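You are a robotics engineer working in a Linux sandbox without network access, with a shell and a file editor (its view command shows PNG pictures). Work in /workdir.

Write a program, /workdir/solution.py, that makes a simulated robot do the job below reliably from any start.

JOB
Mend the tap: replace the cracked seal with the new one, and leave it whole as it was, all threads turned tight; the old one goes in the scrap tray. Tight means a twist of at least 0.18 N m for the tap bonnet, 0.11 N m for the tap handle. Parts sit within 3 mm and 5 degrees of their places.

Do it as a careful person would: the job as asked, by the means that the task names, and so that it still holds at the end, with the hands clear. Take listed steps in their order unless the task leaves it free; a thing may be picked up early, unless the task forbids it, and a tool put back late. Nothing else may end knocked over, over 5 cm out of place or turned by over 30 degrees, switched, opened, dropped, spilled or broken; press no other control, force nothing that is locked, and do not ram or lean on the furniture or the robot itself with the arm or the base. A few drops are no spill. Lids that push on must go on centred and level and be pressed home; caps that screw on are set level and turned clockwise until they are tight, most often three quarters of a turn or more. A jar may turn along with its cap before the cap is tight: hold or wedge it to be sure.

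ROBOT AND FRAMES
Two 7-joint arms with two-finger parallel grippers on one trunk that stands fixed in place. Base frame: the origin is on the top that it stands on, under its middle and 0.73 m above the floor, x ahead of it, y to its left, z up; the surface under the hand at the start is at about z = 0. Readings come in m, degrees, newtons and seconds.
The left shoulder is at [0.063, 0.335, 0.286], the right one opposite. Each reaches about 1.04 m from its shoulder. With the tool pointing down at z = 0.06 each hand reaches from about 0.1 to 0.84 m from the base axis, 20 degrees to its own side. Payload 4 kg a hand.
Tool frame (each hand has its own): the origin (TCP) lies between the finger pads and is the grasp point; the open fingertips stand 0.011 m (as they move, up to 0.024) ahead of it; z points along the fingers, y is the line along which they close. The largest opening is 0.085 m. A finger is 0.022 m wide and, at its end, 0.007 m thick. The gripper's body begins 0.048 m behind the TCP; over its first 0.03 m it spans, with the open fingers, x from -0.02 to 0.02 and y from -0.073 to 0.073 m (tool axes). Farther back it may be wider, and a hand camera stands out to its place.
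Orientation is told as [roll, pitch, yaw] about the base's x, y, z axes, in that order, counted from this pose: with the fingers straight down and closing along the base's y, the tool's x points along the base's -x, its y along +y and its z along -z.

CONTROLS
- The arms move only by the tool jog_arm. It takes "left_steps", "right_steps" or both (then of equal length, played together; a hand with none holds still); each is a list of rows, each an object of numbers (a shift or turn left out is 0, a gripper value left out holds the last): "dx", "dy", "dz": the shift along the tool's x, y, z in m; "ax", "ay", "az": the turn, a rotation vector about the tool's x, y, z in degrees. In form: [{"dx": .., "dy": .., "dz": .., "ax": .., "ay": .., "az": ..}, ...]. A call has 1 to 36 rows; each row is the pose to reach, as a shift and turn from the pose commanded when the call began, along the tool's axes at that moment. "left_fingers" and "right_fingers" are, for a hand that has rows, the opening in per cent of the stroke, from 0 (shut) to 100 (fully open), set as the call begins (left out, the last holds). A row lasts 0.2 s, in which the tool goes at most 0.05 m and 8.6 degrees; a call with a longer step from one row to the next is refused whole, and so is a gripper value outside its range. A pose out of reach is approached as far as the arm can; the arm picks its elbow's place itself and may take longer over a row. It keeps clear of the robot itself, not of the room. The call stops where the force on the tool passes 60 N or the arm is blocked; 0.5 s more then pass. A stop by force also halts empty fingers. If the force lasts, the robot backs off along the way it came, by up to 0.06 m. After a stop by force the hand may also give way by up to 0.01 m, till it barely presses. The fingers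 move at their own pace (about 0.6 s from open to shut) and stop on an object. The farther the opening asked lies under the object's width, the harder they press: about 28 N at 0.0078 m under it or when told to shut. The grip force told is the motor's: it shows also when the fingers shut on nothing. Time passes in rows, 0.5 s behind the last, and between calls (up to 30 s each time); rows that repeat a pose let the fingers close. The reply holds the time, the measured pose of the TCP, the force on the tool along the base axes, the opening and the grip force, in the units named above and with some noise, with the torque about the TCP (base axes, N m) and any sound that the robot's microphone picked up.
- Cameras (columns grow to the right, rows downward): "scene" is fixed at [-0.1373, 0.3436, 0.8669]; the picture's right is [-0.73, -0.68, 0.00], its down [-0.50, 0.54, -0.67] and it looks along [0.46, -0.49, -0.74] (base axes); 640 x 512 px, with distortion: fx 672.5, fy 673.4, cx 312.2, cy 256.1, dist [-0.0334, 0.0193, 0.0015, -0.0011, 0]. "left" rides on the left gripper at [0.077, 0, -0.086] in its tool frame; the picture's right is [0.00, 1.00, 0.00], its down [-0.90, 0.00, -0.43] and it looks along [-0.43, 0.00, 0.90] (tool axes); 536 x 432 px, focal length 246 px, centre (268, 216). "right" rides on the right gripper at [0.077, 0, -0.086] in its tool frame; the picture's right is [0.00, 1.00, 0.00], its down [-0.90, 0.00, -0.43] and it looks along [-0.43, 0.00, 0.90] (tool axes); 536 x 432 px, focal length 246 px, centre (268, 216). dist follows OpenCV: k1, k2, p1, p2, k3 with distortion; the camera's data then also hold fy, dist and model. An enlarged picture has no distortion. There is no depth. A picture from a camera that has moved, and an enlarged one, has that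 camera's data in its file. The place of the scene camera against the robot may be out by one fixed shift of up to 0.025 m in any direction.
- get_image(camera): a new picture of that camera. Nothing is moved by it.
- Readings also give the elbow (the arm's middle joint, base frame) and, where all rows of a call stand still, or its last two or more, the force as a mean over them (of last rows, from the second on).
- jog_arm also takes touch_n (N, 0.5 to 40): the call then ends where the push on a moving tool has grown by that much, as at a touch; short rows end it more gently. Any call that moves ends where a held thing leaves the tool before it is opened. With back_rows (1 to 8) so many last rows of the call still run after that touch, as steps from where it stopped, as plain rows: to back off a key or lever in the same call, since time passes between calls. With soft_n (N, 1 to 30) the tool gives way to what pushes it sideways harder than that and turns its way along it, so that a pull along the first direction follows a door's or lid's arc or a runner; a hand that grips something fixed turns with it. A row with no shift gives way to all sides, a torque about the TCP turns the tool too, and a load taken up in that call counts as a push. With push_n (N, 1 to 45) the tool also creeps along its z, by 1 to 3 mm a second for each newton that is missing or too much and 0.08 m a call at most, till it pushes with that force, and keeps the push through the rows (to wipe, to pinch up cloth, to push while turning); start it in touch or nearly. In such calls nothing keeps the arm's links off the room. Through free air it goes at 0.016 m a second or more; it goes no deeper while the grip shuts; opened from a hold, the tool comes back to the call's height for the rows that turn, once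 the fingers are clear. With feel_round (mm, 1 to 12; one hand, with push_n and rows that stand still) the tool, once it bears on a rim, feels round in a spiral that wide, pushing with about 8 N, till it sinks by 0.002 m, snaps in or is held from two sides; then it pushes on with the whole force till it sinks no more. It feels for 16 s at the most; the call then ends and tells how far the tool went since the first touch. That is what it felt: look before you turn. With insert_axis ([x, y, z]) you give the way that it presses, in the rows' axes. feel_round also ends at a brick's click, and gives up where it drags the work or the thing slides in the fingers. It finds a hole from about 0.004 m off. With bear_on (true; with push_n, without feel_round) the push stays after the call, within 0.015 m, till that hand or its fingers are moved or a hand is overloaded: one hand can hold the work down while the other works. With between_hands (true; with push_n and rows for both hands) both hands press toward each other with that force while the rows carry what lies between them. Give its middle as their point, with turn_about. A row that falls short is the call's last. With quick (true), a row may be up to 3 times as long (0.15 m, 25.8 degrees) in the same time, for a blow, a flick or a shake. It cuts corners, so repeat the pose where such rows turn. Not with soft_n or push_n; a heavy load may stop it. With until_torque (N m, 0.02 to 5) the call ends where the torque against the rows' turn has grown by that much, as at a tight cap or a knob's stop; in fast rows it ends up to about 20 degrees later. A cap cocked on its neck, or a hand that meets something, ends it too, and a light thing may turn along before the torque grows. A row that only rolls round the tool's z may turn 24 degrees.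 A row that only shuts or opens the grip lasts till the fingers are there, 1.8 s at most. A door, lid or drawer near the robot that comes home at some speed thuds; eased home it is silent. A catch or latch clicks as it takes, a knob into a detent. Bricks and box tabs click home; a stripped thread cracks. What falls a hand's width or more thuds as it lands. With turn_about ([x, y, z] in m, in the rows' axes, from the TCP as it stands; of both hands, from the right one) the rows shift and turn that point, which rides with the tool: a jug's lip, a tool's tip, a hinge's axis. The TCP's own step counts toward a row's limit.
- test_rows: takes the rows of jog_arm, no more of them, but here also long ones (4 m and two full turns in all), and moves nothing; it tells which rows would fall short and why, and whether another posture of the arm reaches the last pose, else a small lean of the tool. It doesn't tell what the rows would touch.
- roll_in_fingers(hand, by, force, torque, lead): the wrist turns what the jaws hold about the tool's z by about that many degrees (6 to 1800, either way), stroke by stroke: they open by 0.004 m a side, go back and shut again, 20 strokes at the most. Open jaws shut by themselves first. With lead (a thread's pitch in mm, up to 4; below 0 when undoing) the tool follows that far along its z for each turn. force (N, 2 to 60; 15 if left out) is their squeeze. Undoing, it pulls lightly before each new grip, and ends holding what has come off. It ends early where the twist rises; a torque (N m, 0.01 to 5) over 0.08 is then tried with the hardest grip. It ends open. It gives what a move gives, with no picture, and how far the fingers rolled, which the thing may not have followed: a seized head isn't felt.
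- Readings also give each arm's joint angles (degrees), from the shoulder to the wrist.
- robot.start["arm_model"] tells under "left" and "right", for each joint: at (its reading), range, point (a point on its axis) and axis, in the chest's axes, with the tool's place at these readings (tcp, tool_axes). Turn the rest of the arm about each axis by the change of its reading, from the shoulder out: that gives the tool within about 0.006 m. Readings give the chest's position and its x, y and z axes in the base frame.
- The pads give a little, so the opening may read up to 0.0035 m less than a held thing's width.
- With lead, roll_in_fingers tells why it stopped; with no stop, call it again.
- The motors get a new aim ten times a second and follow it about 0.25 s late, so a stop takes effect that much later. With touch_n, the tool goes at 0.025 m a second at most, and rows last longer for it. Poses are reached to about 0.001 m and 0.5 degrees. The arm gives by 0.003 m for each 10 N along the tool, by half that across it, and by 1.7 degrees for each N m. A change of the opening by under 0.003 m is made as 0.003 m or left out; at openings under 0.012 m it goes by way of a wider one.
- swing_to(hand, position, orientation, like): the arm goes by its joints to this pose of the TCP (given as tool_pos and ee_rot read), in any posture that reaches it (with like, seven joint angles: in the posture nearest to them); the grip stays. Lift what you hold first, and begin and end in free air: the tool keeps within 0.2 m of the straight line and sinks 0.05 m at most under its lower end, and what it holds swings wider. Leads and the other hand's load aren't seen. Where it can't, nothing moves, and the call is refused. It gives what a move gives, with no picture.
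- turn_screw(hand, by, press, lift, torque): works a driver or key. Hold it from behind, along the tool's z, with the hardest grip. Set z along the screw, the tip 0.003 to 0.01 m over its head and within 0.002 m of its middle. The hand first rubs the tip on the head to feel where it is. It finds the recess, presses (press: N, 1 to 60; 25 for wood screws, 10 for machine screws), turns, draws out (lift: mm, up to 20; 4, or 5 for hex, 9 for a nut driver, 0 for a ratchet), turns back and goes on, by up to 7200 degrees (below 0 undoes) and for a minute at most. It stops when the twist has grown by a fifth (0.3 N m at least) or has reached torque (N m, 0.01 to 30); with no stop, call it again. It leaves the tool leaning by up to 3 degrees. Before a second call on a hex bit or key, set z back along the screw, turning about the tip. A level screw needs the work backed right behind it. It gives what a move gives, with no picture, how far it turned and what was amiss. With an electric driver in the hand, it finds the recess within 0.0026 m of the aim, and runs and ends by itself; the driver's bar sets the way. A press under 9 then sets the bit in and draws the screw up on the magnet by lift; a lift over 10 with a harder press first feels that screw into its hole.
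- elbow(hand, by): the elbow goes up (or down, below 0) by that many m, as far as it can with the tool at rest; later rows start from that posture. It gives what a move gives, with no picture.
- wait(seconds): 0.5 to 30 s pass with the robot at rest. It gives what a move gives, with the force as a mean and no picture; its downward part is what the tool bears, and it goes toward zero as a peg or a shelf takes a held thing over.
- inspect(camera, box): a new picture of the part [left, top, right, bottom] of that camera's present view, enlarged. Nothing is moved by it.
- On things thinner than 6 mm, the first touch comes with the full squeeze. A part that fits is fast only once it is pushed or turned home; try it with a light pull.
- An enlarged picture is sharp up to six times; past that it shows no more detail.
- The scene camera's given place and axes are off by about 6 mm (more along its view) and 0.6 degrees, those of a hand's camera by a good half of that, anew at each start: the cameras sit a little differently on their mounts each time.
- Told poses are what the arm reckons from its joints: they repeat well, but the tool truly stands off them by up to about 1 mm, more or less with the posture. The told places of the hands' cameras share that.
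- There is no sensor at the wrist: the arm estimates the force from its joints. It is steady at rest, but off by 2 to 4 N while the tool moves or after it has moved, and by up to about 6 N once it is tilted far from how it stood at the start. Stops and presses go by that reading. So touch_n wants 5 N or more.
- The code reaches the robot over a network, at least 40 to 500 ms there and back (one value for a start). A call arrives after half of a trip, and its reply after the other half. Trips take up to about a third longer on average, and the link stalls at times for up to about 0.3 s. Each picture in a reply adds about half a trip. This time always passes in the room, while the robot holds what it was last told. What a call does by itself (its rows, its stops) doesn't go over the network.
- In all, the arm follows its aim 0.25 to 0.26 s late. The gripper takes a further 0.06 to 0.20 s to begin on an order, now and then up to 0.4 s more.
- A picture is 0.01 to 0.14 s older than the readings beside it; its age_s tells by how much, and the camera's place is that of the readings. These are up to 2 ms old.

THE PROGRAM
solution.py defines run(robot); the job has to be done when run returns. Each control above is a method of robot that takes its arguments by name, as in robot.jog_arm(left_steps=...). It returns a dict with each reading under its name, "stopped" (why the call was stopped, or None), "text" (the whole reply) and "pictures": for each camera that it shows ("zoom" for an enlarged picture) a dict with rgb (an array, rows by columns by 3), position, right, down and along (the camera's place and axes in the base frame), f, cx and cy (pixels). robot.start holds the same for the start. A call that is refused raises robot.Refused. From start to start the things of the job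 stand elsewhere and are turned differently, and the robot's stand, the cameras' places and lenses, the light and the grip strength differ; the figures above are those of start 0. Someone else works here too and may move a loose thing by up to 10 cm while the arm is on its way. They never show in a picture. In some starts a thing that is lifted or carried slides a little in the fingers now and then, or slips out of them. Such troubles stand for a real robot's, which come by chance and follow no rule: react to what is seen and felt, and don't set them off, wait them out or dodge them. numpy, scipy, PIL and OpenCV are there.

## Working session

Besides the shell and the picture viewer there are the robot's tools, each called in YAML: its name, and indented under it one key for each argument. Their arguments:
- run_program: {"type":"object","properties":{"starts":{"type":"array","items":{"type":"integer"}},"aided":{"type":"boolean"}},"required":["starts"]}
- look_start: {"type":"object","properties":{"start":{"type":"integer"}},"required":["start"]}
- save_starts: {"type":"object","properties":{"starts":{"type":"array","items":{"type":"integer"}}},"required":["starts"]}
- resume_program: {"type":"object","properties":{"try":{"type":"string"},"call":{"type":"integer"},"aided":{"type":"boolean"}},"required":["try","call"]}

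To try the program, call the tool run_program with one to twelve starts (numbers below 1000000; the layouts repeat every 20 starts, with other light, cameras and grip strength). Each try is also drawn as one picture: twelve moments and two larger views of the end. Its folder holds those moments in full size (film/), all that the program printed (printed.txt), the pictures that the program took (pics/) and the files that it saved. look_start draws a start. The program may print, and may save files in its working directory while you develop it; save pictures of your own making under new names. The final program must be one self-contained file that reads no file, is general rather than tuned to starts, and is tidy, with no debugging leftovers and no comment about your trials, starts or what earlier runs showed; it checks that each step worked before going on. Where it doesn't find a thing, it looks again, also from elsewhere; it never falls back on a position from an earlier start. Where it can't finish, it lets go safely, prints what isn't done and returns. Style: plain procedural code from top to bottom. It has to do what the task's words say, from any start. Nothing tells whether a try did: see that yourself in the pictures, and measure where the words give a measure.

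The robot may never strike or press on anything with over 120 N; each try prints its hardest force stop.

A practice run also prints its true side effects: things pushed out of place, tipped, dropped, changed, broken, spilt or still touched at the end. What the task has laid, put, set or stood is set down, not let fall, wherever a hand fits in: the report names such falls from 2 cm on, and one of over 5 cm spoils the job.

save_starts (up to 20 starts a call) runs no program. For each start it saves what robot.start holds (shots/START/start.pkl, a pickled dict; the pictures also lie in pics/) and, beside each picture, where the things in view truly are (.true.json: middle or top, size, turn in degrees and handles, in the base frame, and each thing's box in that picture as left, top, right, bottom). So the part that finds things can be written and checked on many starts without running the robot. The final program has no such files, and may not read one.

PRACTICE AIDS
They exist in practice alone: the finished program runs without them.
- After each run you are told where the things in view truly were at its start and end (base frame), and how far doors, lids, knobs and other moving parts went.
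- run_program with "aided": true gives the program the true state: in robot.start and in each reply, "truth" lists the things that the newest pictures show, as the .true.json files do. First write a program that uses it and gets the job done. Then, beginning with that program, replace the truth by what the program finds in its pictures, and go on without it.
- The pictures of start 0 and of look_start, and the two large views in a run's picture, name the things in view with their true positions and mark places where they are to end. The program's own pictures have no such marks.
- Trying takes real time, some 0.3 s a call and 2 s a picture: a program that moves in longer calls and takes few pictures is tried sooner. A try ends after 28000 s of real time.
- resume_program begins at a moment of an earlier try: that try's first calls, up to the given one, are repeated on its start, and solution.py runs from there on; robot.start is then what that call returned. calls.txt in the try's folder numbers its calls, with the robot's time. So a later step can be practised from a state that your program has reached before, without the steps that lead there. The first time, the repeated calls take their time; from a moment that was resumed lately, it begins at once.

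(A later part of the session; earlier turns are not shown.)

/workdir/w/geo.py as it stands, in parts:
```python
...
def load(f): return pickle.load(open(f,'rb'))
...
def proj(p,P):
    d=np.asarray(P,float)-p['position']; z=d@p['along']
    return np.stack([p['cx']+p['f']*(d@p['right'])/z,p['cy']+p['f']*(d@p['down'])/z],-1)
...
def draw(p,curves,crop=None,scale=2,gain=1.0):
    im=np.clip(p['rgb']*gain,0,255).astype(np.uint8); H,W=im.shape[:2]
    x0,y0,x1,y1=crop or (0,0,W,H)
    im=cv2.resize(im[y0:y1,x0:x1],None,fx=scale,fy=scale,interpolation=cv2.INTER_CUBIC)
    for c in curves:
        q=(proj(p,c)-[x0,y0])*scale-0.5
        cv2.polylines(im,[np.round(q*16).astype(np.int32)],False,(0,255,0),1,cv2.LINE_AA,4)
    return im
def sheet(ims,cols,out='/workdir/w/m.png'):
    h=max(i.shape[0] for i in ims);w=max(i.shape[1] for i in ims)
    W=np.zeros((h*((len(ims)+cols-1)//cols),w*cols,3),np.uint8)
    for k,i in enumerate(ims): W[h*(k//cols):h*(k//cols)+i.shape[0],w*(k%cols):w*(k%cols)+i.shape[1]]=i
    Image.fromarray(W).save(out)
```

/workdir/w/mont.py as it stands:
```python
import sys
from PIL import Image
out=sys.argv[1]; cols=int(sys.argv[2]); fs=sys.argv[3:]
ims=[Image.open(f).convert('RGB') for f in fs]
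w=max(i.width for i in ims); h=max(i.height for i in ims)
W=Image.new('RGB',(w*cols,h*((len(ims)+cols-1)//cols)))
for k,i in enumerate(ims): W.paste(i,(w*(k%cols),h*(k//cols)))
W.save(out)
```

View /workdir/w/m.png

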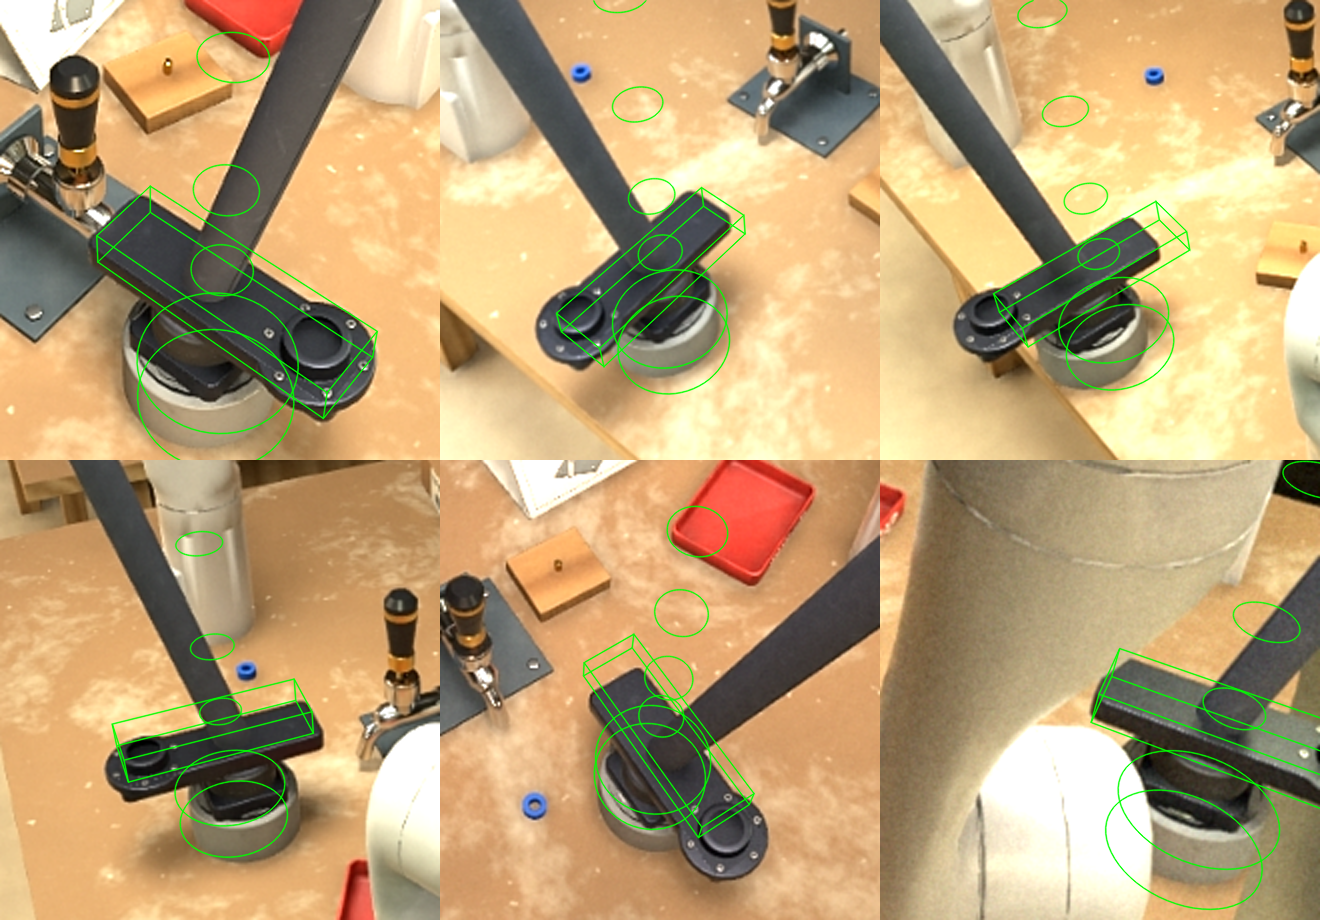

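```bash
cd /workdir/w; cat > vis0.py <<'EOF'
from geo import *
from scipy.optimize import least_squares
from scipy.spatial.transform import Rotation as Rot
from scipy.ndimage import map_coordinates
def smooth(pic,s=1.0):
    if 'soft' not in pic: pic['soft']=cv2.GaussianBlur(pic['rgb'].astype(np.float32),(0,0),s)
    return pic['soft']
def sample(im,uv):
    sh=uv.shape[:-1]; uv=uv.reshape(len(uv),-1,2).astype(np.float32)
    return cv2.remap(im,uv[...,0]-0.5,uv[...,1]-0.5,cv2.INTER_LINEAR,borderMode=cv2.BORDER_REPLICATE).reshape(sh+im.shape[2:])
def edges_near(pic,uv,n,sign,reach):
    s=np.arange(-reach-1,reach+1.01,0.5)
    prof=sample(smooth(pic),uv[:,None]+s[None,:,None]*n[:,None])
    d=prof[:,2:]-prof[:,:-2]; s=s[1:-1]
    g=np.linalg.norm(d,axis=2)*(np.sign(d.sum(2))*sign[:,None]>=0)
    k=np.clip(np.argmax(g*np.exp(-0.5*(s/reach)**2),1),1,len(s)-2); i=np.arange(len(k))
    a,b,c=g[i,k-1],g[i,k],g[i,k+1]
    off=s[k]+0.5*np.clip((a-c)/(2*(a-2*b+c)-1e-9),-1,1)
    H,W=pic['rgb'].shape[:2]
    inside=(uv>2).all(1)&(uv<[W-2,H-2]).all(1)
    return off,b/(b+4)*inside*(b>1.5)
def fit(pic,model,x,sigma,reaches,prior=None):
    x=np.array(x,float); prior=x.copy() if prior is None else np.array(prior); sigma=np.array(sigma)
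    for reach in reaches:
        uv,n,sign=model(x); off,w=edges_near(pic,uv,n,sign,reach); tgt=uv+off[:,None]*n; sc=max(0.6,reach/5)
        def res(y):
            e=((model(y)[0]-tgt)*n).sum(1)/sc
            return np.r_[w*np.sign(e)*np.sqrt(np.log1p(e*e)),(y-prior)/sigma]
        x=least_squares(res,x,x_scale=sigma,max_nfev=15).x
    e=((model(x)[0]-tgt)*n).sum(1)
    return x,e,w
def to_image(pic,P,T):
    uv=proj(pic,P); t=proj(pic,P+1e-4*T)-uv; t/=np.linalg.norm(t,axis=1,keepdims=True)
    return uv,np.stack([t[:,1],-t[:,0]],1)
def seg(a,b,n,lo=0.12,hi=0.88):
    a=np.array(a);b=np.array(b); return a+np.linspace(lo,hi,n)[:,None]*(b-a), np.tile(b-a,(n,1))/np.linalg.norm(b-a)
def fingers(w,tip=0.022,t=0.007,a=0.011,L=0.0375):
    P=[];T=[];G=[]
    for s in (1,-1):
        yi,yo=s*w/2,s*(w/2+t)
        path=[[a,yo,tip-0.008],[a,yo,tip],[a,yi,tip],[-a,yi,tip],[-a,yi,tip-L]]
        for k,n in enumerate((8,8,14,24)):
            p,tt=seg(path[k],path[k+1],n); P.append(p);T.append(tt*s);G+=[k]*n
    return np.vstack(P),np.vstack(T),np.array(G)
def moved(pic,x):
    p,R=pic['tool']; Q=R@Rot.from_rotvec(x[3:6]).as_matrix()@R.T
    q=dict(pic); q['position']=pic['position']+R@x[:3]
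    for k in ('right','down','along'): q[k]=Q@pic[k]
    return q
def calib(pic,**kw):
    P,T,G=fingers(pic['width'],**kw); p,R=pic['tool']; P=p+P@R.T; T=T@R.T
    def model(x):
        uv,n=to_image(moved(pic,x),P,T); return uv,n,-np.ones(len(P))
    best=None
    for dx in np.arange(-0.007,0.0071,0.0005):
      for dy in np.arange(-0.007,0.0071,0.0005):
        for dz in (-0.004,0,0.004):
          uv,n,_=model(np.array([dx,dy,dz,0,0,0]))
          im=smooth(pic); d=(sample(im,uv-4*n)-sample(im,uv+4*n)).sum(1)
          sc=np.mean(d/(abs(d)+40))
          if best is None or sc>best[0]: best=(sc,[dx,dy,dz,0,0,0])
    x,e,w=fit(pic,model,best[1],[0.004]*3+[0.004]*3,(10,6,3,2),prior=np.zeros(6))
    return x,e,w,G,P
if __name__=='__main__':
    X=[];E=[];ims=[]
    for i in range(20):
        for h in ('left','right'):
            pic=load(f'../data/s{i}/fingers_{h}.pkl'); x,e,w,G,P=calib(pic); X.append(x); E.append([np.median(e[G==k]) for k in range(4)]+[np.median(abs(e)),np.mean(abs(e)<1)])
            if i in (2,9,17): ims.append(draw(moved(pic,x),[P[:54],P[54:]],scale=1,gain=1.5))
    X=np.array(X); np.set_printoptions(precision=2,suppress=True,linewidth=150)
    print(X[:,:3].mean(0)*1000,X[:,:3].std(0)*1000,np.degrees(X[:,3:]).mean(0),np.degrees(X[:,3:]).std(0)); print(np.mean(E,0),np.std(E,0),np.min(E,0)); print(X[:6]*1000)
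    sheet(ims,3)
EOF
time python3 vis0.py
```

```text
[0.53 0.07 0.76] [3.2  2.1  3.39] [0.06 0.06 0.  ] [0.18 0.08 0.17]
[-0.6  -0.01  0.34 -0.14  0.41  0.67] [1.36 0.57 0.73 0.36 0.33 0.11] [-2.53 -1.05 -1.43 -1.55  0.11  0.33]
[[ 3.86  1.51 -0.61 -1.97 -0.01  1.57]
 [-5.35  0.02  6.17  4.03  2.35 -0.32]
 [-2.5  -0.54  0.44  1.24  0.42  4.12]
 [-0.28  0.34 -1.63  1.52  0.72  0.06]
 [ 3.02 -3.57 -0.24 -2.12 -0.3  -1.02]
 [-2.09 -0.99 -4.64  1.84  1.15  1.11]]
real	0m10.411s
user	0m10.311s
sys	0m0.131s
```

View /workdir/w/m.png

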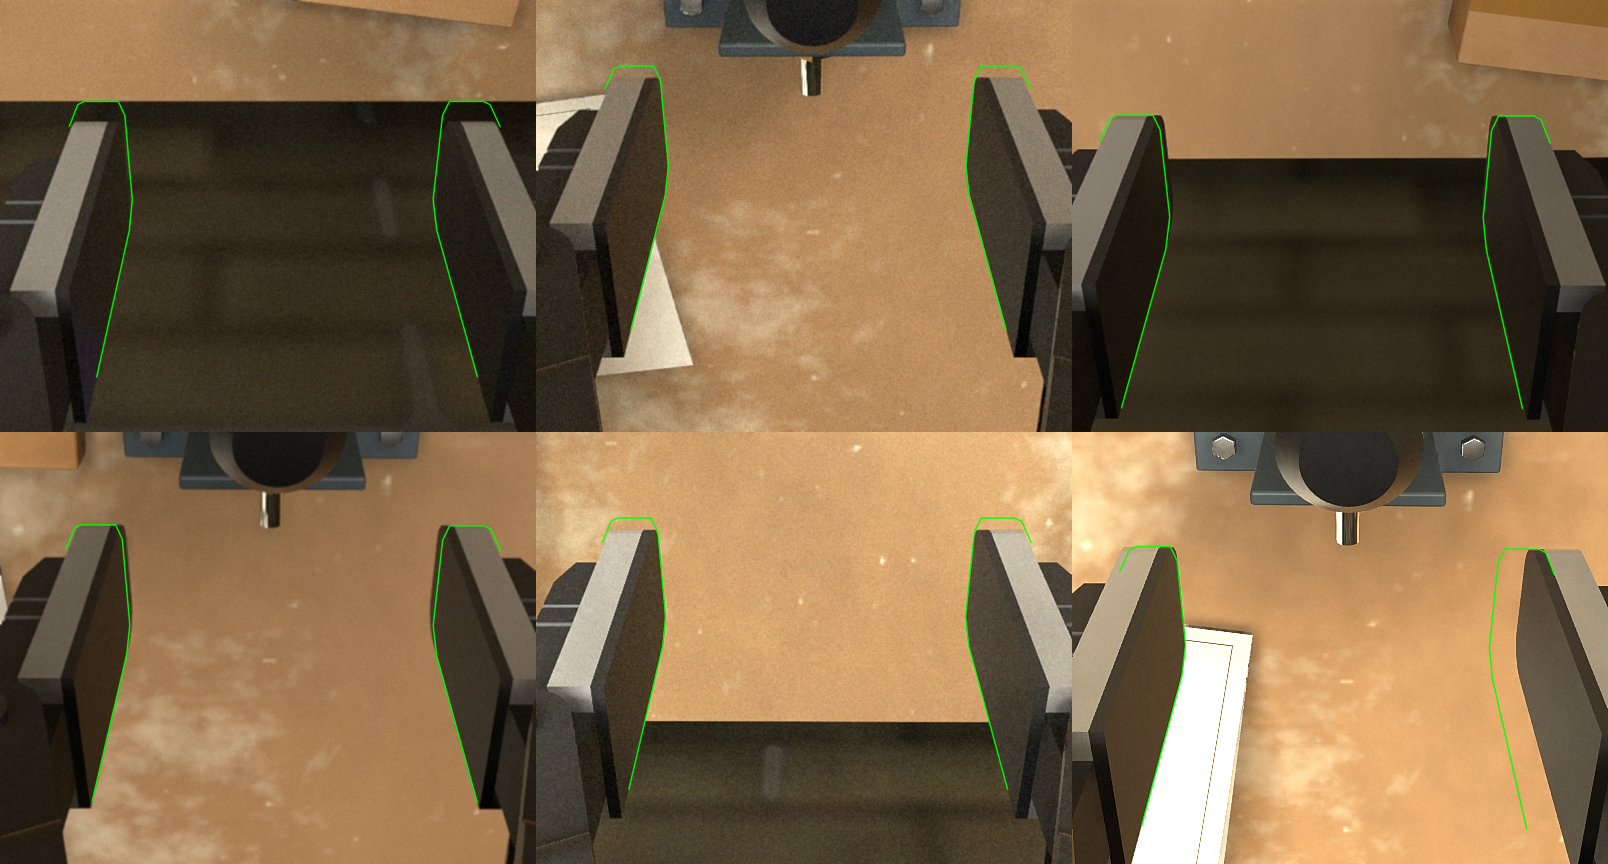

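```bash
cd /workdir/w; cat > t1.py <<'EOF'
from vis0 import *
np.set_printoptions(precision=2,suppress=True,linewidth=150)
pic=load('../data/s9/fingers_right.pkl'); print(pic['width'],pic['f'])
p,R=pic['tool']
for (u1,u2,v,w) in [(123,1513-1072,94,.05),(132,1503-1072,204,.05),(93,1554-1072,376,.05)]:
    z=pic['f']*pic['width']/(u2-u1); P=pic['position']+z*(pic['along']+pic['right']*((u1+u2)/2-pic['cx'])/pic['f']+pic['down']*(v-pic['cy'])/pic['f'])
    print(R.T@(P-p)*1000)
im=draw(pic,[],(0,70,200,400),4,1.8); im2=draw(load('../data/s17/fingers_right.pkl'),[],(0,70,200,400),4,1.3)
sheet([im,im2],2)
EOF
python3 t1.py
```

```text
0.0504 812.1
[ 8.75  1.78 22.59]
[-12.32   1.84  21.59]
[-11.75   2.09 -13.23]
```

View /workdir/w/m.png

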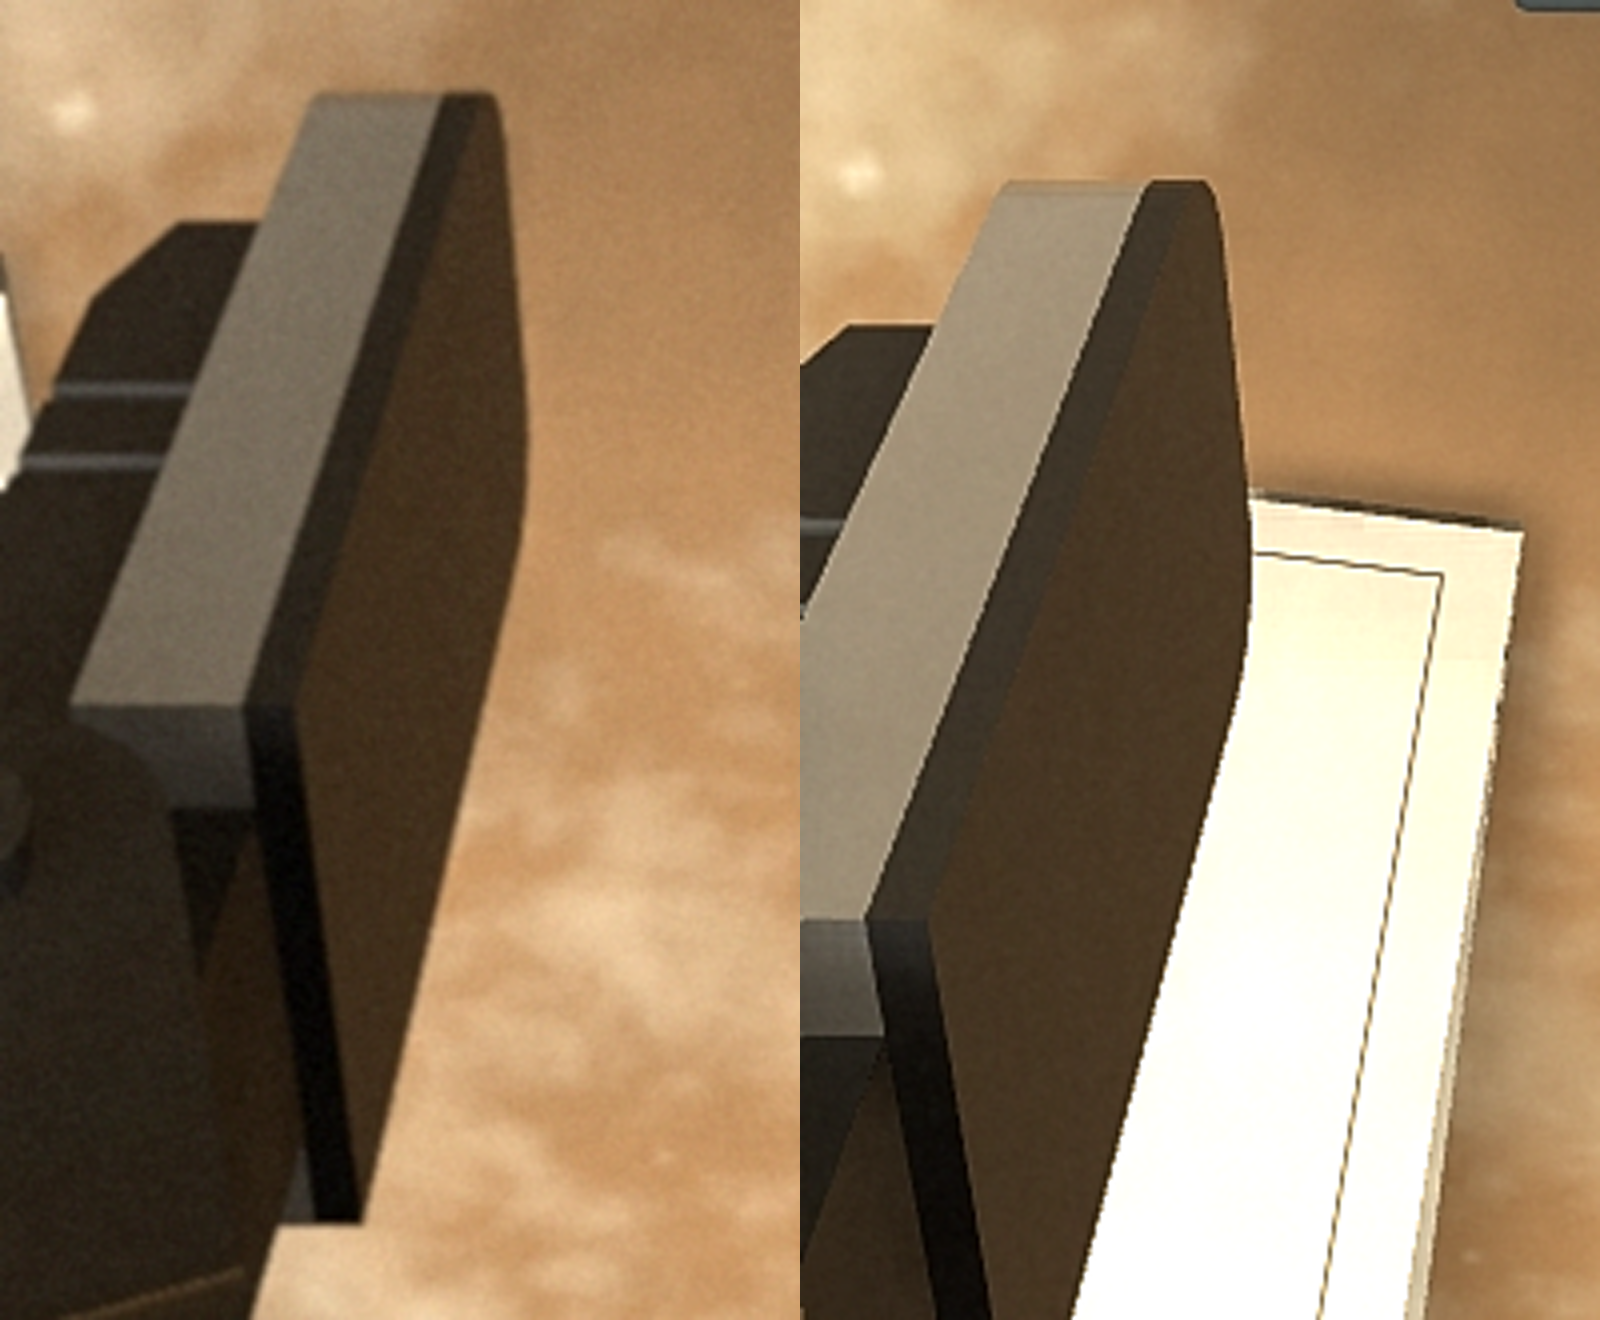

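```bash
cd /workdir; ls; ls w data data/s0 runs; cat w/lib.py; cat w/geo.py; cat w/vis0.py
```

```text
data
pics
runs
shots
solution.py
start0
w
data:
s0
s1
s10
s11
s12
s13
s14
s15
s16
s17
s18
s19
s2
s3
s4
s5
s6
s7
s8
s9

data/s0:
calls.txt
film
film.png
fingers_left.pkl
fingers_left.png
fingers_right.pkl
fingers_right.png
pics
printed.txt
reach.txt
solution.py
survey_left.pkl
survey_left.png
survey_right.pkl
survey_right.png
tap.pkl
tap.png
tapz.pkl
tapz.png
things.json

runs:
002_start0
003_start0
004_start0
005_start0
006_start0
007_start0
008_start0
009_start0
010_start0
011_start0
012_start0
013_start14
013_start2
013_start8
013_start9
014_start0
014_start1
014_start10
014_start3
014_start4
014_start5
014_start6
014_start7
015_start11
015_start12
015_start13
015_start15
015_start16
015_start17
015_start18
015_start19

w:
e1.py
e10.py
e11.py
e12.py
e2.py
e3.py
e4.py
e5.py
e6.py
e7.py
e8.py
e9.py
geo.py
lib.py
lib0.py
m.png
m2.png
mont.py
scenes0.png
scenes1.png
t1.py
vis0.py
import numpy as np, cv2, pickle
from scipy.spatial.transform import Rotation as Rot
from PIL import Image

R0 = np.diag([-1.0, 1.0, -1.0])
def rot_of(rpy):
    return Rot.from_euler('xyz', rpy, degrees=True).as_matrix() @ R0
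def down(yaw): return rot_of([0,0,yaw])
S = {}
def pose(h):
    r = S['last']
    return np.array(r[h + '_tool_pos']), rot_of(r[h + '_ee_rot'])
def begin(robot):
    S['robot']=robot
    S['last']=robot.start if 'left_tool_pos' in robot.start else robot.wait(seconds=0.5)
    for h in ('left','right'): S[h]=pose(h)
def jog(h, poses, fingers=None, free=True, **kw):
    p0,Ra=S[h]; rows=[]
    prev=np.zeros(3)
    for q in poses:
        p,R=q[:2]
        a=Rot.from_matrix(Ra.T@R).as_rotvec(degrees=True) if len(q)==2 else np.array([0,0,q[2]])
        rows.append(dict(zip(['dx','dy','dz','ax','ay','az'], map(float, np.r_[Ra.T@(p-p0), a]))))
    k={h+'_steps':rows}
    if fingers is not None: k[h+'_fingers']=float(np.clip(fingers/0.085*100,0,100))
    r=S['last']=S['robot'].jog_arm(**k,**kw)
    pm,Rm=pose(h); p,R=poses[-1][:2]
    e=Rot.from_matrix(R.T@Rm).as_rotvec()
    if r['stopped'] and "row's line" in r['stopped']:
        d=p-p0; d/=np.linalg.norm(d); S[h]=(p0+d*((pm-p0)@d),Ra)
    elif r['stopped'] or 'push_n' in kw or 'soft_n' in kw or np.linalg.norm(pm-p)>0.004 or np.linalg.norm(e)>0.03: S[h]=(pm,Rm)
    elif free: S[h]=(p+0.25*(pm-p), R@Rot.from_rotvec(0.25*e).as_matrix())
    else: S[h]=(p,R)
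    return r
def move(h,p,R=None,fingers=None,step=0.04,hold=0,**kw):
    p0,Ra=S[h]; p=np.array(p,float)
    if R is None: R=Ra
    a=Rot.from_matrix(Ra.T@R).as_rotvec()
    n=int(max(1,np.ceil(np.linalg.norm(p-p0)/step),np.ceil(np.degrees(np.linalg.norm(a))/8)))
    n=min(n,36-hold)
    return jog(h,[(p0+(p-p0)*(i+1)/n,Ra@Rot.from_rotvec(a*(i+1)/n).as_matrix()) for i in range(n)]+[(p,R)]*hold,fingers,**kw)
def spin(h,deg,up=0,step=24,fingers=None,**kw):
    p0,Ra=S[h]; n=int(np.ceil(abs(deg)/step))
    return jog(h,[(p0+Ra@np.array([0,0,-up*(i+1)/n]),Ra@Rot.from_euler('z',deg*(i+1)/n,degrees=True).as_matrix(),deg*(i+1)/n) for i in range(n)],fingers,**kw)
def grip(h,w,n=1,**kw):
    return jog(h,[S[h]]*n,w,free=False,**kw)
def keep(name, pic):
    pickle.dump(pic, open(name + '.pkl', 'wb'))
    Image.fromarray(pic['rgb']).save(name + '.png')
def project(pic, P):
    d = np.asarray(P) - pic['position']
    z = d @ pic['along']
    return np.stack([pic['cx'] + pic['f'] * (d @ pic['right']) / z, pic['cy'] + pic['f'] * (d @ pic['down']) / z], -1)
def zoom(cam, P, half, name=None):
    p, R = pose(cam)
    c = p + R @ np.array([0.077, 0, -0.086])
    fake = dict(position=c, right=R @ np.array([0, 1., 0]), down=R @ np.array([-0.902, 0, -0.432]), along=R @ np.array([-0.432, 0, 0.902]), f=245.5, cx=268, cy=216)
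    u, v = project(fake, P)
    hw, hh = half * 536 / 432, half
    u = np.clip(u, hw, 536 - hw); v = np.clip(v, hh, 432 - hh)
    r = S['robot'].inspect(camera=cam, box=[int(u - hw), int(v - hh), int(u + hw), int(v + hh)])
    z = r['pictures']['zoom']
    z['tool'] = pose(cam); z['truth']=S['truth'] = r.get('truth'); z['width']=S['last'][cam+'_width']
    if name: keep(name, z)
    return z
def shot(cam,name=None):
    r=S['robot'].get_image(camera=cam); z=r['pictures'][cam]
    if cam!='scene': z['tool'] = pose(cam); z['width']=S['last'][cam+'_width']
    z['truth']=S['truth'] = r.get('truth')
    if name: keep(name, z)
    return z
def say(r, h, tag=''):
    extra = [l for l in r['text'].split('\n') if not l.startswith(('left', 'right', 'chest', 't:','stopped'))]
    print(tag, 't', r.get('t'), r.get(h + '_tool_pos'), r.get(h + '_ee_rot'), 'F', r.get(h + '_ft_force'), 'Tz', r.get(h + '_ft_torque')[2], 'w', r.get(h + '_width'), r.get(h + '_finger_force'), '|', (r['stopped'] or '')[:70], extra or '')
    return r
def truth(*names):
    t = S['robot'].get_image(camera='left').get('truth') if not names or names[0]!='last' else S['truth']
    for x in t or []:
        if x['name'] in (names or ('tap handle', 'tap bonnet', 'cracked seal', 'new seal')): print('   TRUE', x['name'], x.get('centre'), x['yaw'], x.get('tilt'), x.get('foot_top_z'))
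def up(h,d,**kw): return move(h,S[h][0]+[0,0,d],**kw)
import numpy as np, pickle, cv2, json
from PIL import Image, ImageDraw
def load(f): return pickle.load(open(f,'rb'))
def ray(p,u,v):
    d=p['along']+p['right']*(u-p['cx'])/p['f']+p['down']*(v-p['cy'])/p['f']; return d/np.linalg.norm(d)
def proj(p,P):
    d=np.asarray(P,float)-p['position']; z=d@p['along']
    return np.stack([p['cx']+p['f']*(d@p['right'])/z,p['cy']+p['f']*(d@p['down'])/z],-1)
def tri(obs):
    A=np.zeros((3,3));b=np.zeros(3)
    for p,u,v in obs:
        d=ray(p,u,v);M=np.eye(3)-np.outer(d,d);A+=M;b+=M@p['position']
    return np.linalg.solve(A,b)
def onz(p,u,v,z):
    d=ray(p,u,v); return p['position']+d*(z-p['position'][2])/d[2]
def box(lo,hi):
    c=np.array([[x,y,z] for x in (lo[0],hi[0]) for y in (lo[1],hi[1]) for z in (lo[2],hi[2])])
    return [c[[i,j]] for i in range(8) for j in range(i+1,8) if bin(i^j).count('1')==1]
def circ(c,r,n=60):
    a=np.linspace(0,2*np.pi,n); return np.array(c)+np.stack([r*np.cos(a),r*np.sin(a),0*a],1)
def draw(p,curves,crop=None,scale=2,gain=1.0):
    im=np.clip(p['rgb']*gain,0,255).astype(np.uint8); H,W=im.shape[:2]
    x0,y0,x1,y1=crop or (0,0,W,H)
    im=cv2.resize(im[y0:y1,x0:x1],None,fx=scale,fy=scale,interpolation=cv2.INTER_CUBIC)
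    for c in curves:
        q=(proj(p,c)-[x0,y0])*scale-0.5
        cv2.polylines(im,[np.round(q*16).astype(np.int32)],False,(0,255,0),1,cv2.LINE_AA,4)
    return im
def sheet(ims,cols,out='/workdir/w/m.png'):
    h=max(i.shape[0] for i in ims);w=max(i.shape[1] for i in ims)
    W=np.zeros((h*((len(ims)+cols-1)//cols),w*cols,3),np.uint8)
    for k,i in enumerate(ims): W[h*(k//cols):h*(k//cols)+i.shape[0],w*(k%cols):w*(k%cols)+i.shape[1]]=i
    Image.fromarray(W).save(out)
from geo import *
from scipy.optimize import least_squares
from scipy.spatial.transform import Rotation as Rot
from scipy.ndimage import map_coordinates
def smooth(pic,s=1.0):
    if 'soft' not in pic: pic['soft']=cv2.GaussianBlur(pic['rgb'].astype(np.float32),(0,0),s)
    return pic['soft']
def sample(im,uv):
    sh=uv.shape[:-1]; uv=uv.reshape(len(uv),-1,2).astype(np.float32)
    return cv2.remap(im,uv[...,0]-0.5,uv[...,1]-0.5,cv2.INTER_LINEAR,borderMode=cv2.BORDER_REPLICATE).reshape(sh+im.shape[2:])
def edges_near(pic,uv,n,sign,reach):
    s=np.arange(-reach-1,reach+1.01,0.5)
    prof=sample(smooth(pic),uv[:,None]+s[None,:,None]*n[:,None])
    d=prof[:,2:]-prof[:,:-2]; s=s[1:-1]
    g=np.linalg.norm(d,axis=2)*(np.sign(d.sum(2))*sign[:,None]>=0)
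    k=np.clip(np.argmax(g*np.exp(-0.5*(s/reach)**2),1),1,len(s)-2); i=np.arange(len(k))
    a,b,c=g[i,k-1],g[i,k],g[i,k+1]
    off=s[k]+0.5*np.clip((a-c)/(2*(a-2*b+c)-1e-9),-1,1)
    H,W=pic['rgb'].shape[:2]
    inside=(uv>2).all(1)&(uv<[W-2,H-2]).all(1)
    return off,b/(b+4)*inside*(b>1.5)
def fit(pic,model,x,sigma,reaches,prior=None):
    x=np.array(x,float); prior=x.copy() if prior is None else np.array(prior); sigma=np.array(sigma)
    for reach in reaches:
        uv,n,sign=model(x); off,w=edges_near(pic,uv,n,sign,reach); tgt=uv+off[:,None]*n; sc=max(0.6,reach/5)
        def res(y):
            e=((model(y)[0]-tgt)*n).sum(1)/sc
            return np.r_[w*np.sign(e)*np.sqrt(np.log1p(e*e)),(y-prior)/sigma]
        x=least_squares(res,x,x_scale=sigma,max_nfev=15).x
    e=((model(x)[0]-tgt)*n).sum(1)
    return x,e,w
def to_image(pic,P,T):
    uv=proj(pic,P); t=proj(pic,P+1e-4*T)-uv; t/=np.linalg.norm(t,axis=1,keepdims=True)
    return uv,np.stack([t[:,1],-t[:,0]],1)
def seg(a,b,n,lo=0.12,hi=0.88):
    a=np.array(a);b=np.array(b); return a+np.linspace(lo,hi,n)[:,None]*(b-a), np.tile(b-a,(n,1))/np.linalg.norm(b-a)
def fingers(w,tip=0.022,t=0.007,a=0.011,L=0.0375):
    P=[];T=[];G=[]
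    for s in (1,-1):
        yi,yo=s*w/2,s*(w/2+t)
        path=[[a,yo,tip-0.008],[a,yo,tip],[a,yi,tip],[-a,yi,tip],[-a,yi,tip-L]]
        for k,n in enumerate((8,8,14,24)):
            p,tt=seg(path[k],path[k+1],n); P.append(p);T.append(tt*s);G+=[k]*n
    return np.vstack(P),np.vstack(T),np.array(G)
def moved(pic,x):
    p,R=pic['tool']; Q=R@Rot.from_rotvec(x[3:6]).as_matrix()@R.T
    q=dict(pic); q['position']=pic['position']+R@x[:3]
    for k in ('right','down','along'): q[k]=Q@pic[k]
    return q
def calib(pic,**kw):
    P,T,G=fingers(pic['width'],**kw); p,R=pic['tool']; P=p+P@R.T; T=T@R.T
    def model(x):
        uv,n=to_image(moved(pic,x),P,T); return uv,n,-np.ones(len(P))
    best=None
    for dx in np.arange(-0.007,0.0071,0.0005):
      for dy in np.arange(-0.007,0.0071,0.0005):
        for dz in (-0.004,0,0.004):
          uv,n,_=model(np.array([dx,dy,dz,0,0,0]))
          im=smooth(pic); d=(sample(im,uv-4*n)-sample(im,uv+4*n)).sum(1)
          sc=np.mean(d/(abs(d)+40))
          if best is None or sc>best[0]: best=(sc,[dx,dy,dz,0,0,0])
    x,e,w=fit(pic,model,best[1],[0.004]*3+[0.004]*3,(10,6,3,2),prior=np.zeros(6))
    return x,e,w,G,P
if __name__=='__main__':
    X=[];E=[];ims=[]
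    for i in range(20):
        for h in ('left','right'):
            pic=load(f'../data/s{i}/fingers_{h}.pkl'); x,e,w,G,P=calib(pic); X.append(x); E.append([np.median(e[G==k]) for k in range(4)]+[np.median(abs(e)),np.mean(abs(e)<1)])
            if i in (2,9,17): ims.append(draw(moved(pic,x),[P[:54],P[54:]],scale=1,gain=1.5))
    X=np.array(X); np.set_printoptions(precision=2,suppress=True,linewidth=150)
    print(X[:,:3].mean(0)*1000,X[:,:3].std(0)*1000,np.degrees(X[:,3:]).mean(0),np.degrees(X[:,3:]).std(0)); print(np.mean(E,0),np.std(E,0),np.min(E,0)); print(X[:6]*1000)
    sheet(ims,3)
```

```bash
cd /workdir; python3 w/mont.py w/m.png 2 data/s0/survey_left.png data/s0/survey_right.png data/s0/tap.png data/s0/tapz.png data/s0/fingers_right.png data/s9/fingers_right.png; cat data/s0/things.json | head -c 3500; cat w/e12.py
```

```text
{"new seal": {"name": "new seal", "centre": [0.259, 0.038, 0.006], "size": [0.021, 0.021, 0.011], "yaw": -177.0, "tilt": 0, "foot_top_z": [0.0, 0.011]}, "tap bonnet": {"name": "tap bonnet", "centre": [0.32, 0.13, 0.089], "size": [0.035, 0.035, 0.023], "yaw": -90.0, "tilt": 0, "foot_top_z": [0.078, 0.101]}, "tap handle": {"name": "tap handle", "centre": [0.32, 0.13, 0.154], "size": [0.031, 0.031, 0.079], "yaw": -90.0, "tilt": 0, "foot_top_z": [0.114, 0.193]}, "drip scrap": {"name": "drip scrap", "top": [0.244, -0.181, 0.004], "size": [0.124, 0.094], "yaw": -76.0}, "leaflet": {"name": "leaflet", "centre": [0.535, -0.191, 0.133], "size": [0.42, 0.193, 0.265], "yaw": -84.0, "tilt": 0, "foot_top_z": [0.0, 0.265]}, "handle rest": {"name": "handle rest", "centre": [0.338, -0.011, 0.017], "size": [0.08, 0.07, 0.033], "yaw": -69.0, "tilt": 0, "foot_top_z": [0.0, 0.033]}, "scrap tray": {"name": "scrap tray", "centre": [0.244, -0.181, 0.013], "size":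 [0.13, 0.1, 0.025], "yaw": -76.0, "tilt": 0, "foot_top_z": [0.0, 0.025]}}import json
def row_to(h,p,R):
    p0,Ra=S[h]
    return dict(zip(['dx','dy','dz','ax','ay','az'], map(float, np.r_[Ra.T@(p-p0), Rot.from_matrix(Ra.T@R).as_rotvec(degrees=True)])))
def run(robot):
    begin(robot); things={}
    def add():
        for t in S['truth'] or []: things[t['name']]=t
    S['truth']=robot.start['truth']; add()
    for h,s in (('left',1),('right',-1)):
        move(h,[0.36,0.05+s*0.2,0.45],rot_of([0,25,0]))
    for h in ('left','right'):
        shot(h,'survey_'+h); add()
    for h,s in (('left',1),('right',-1)):
        move(h,[0.33,s*0.33,0.42],down(0),fingers=0.05)
    T=np.array(things['tap bonnet']['centre'])*[1,1,0]
    move('right',T+[0,0,0.36],down(0)); move('right',T+[0,0,0.26],down(0),hold=2)
    shot('right','tap'); add(); zoom('right',T+[0,0,0.08],80,'tapz'); add()
    zoom('right',S['right'][0]+[0,0,-0.005],65,'fingers_right'); zoom('left',S['left'][0]+[0,0,-0.005],65,'fingers_left')
    json.dump(things,open('things.json','w'))
    out=open('reach.txt','w')
    h='right'
    for yaw in (45,0,-45,-90,-135,-179):
        t=robot.test_rows(right_steps=[row_to(h,T+[0,0,0.26],down(yaw)),row_to(h,T+[0,0,0.105],down(yaw))])['text']
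        print(yaw,t,file=out)
    out.close()
```

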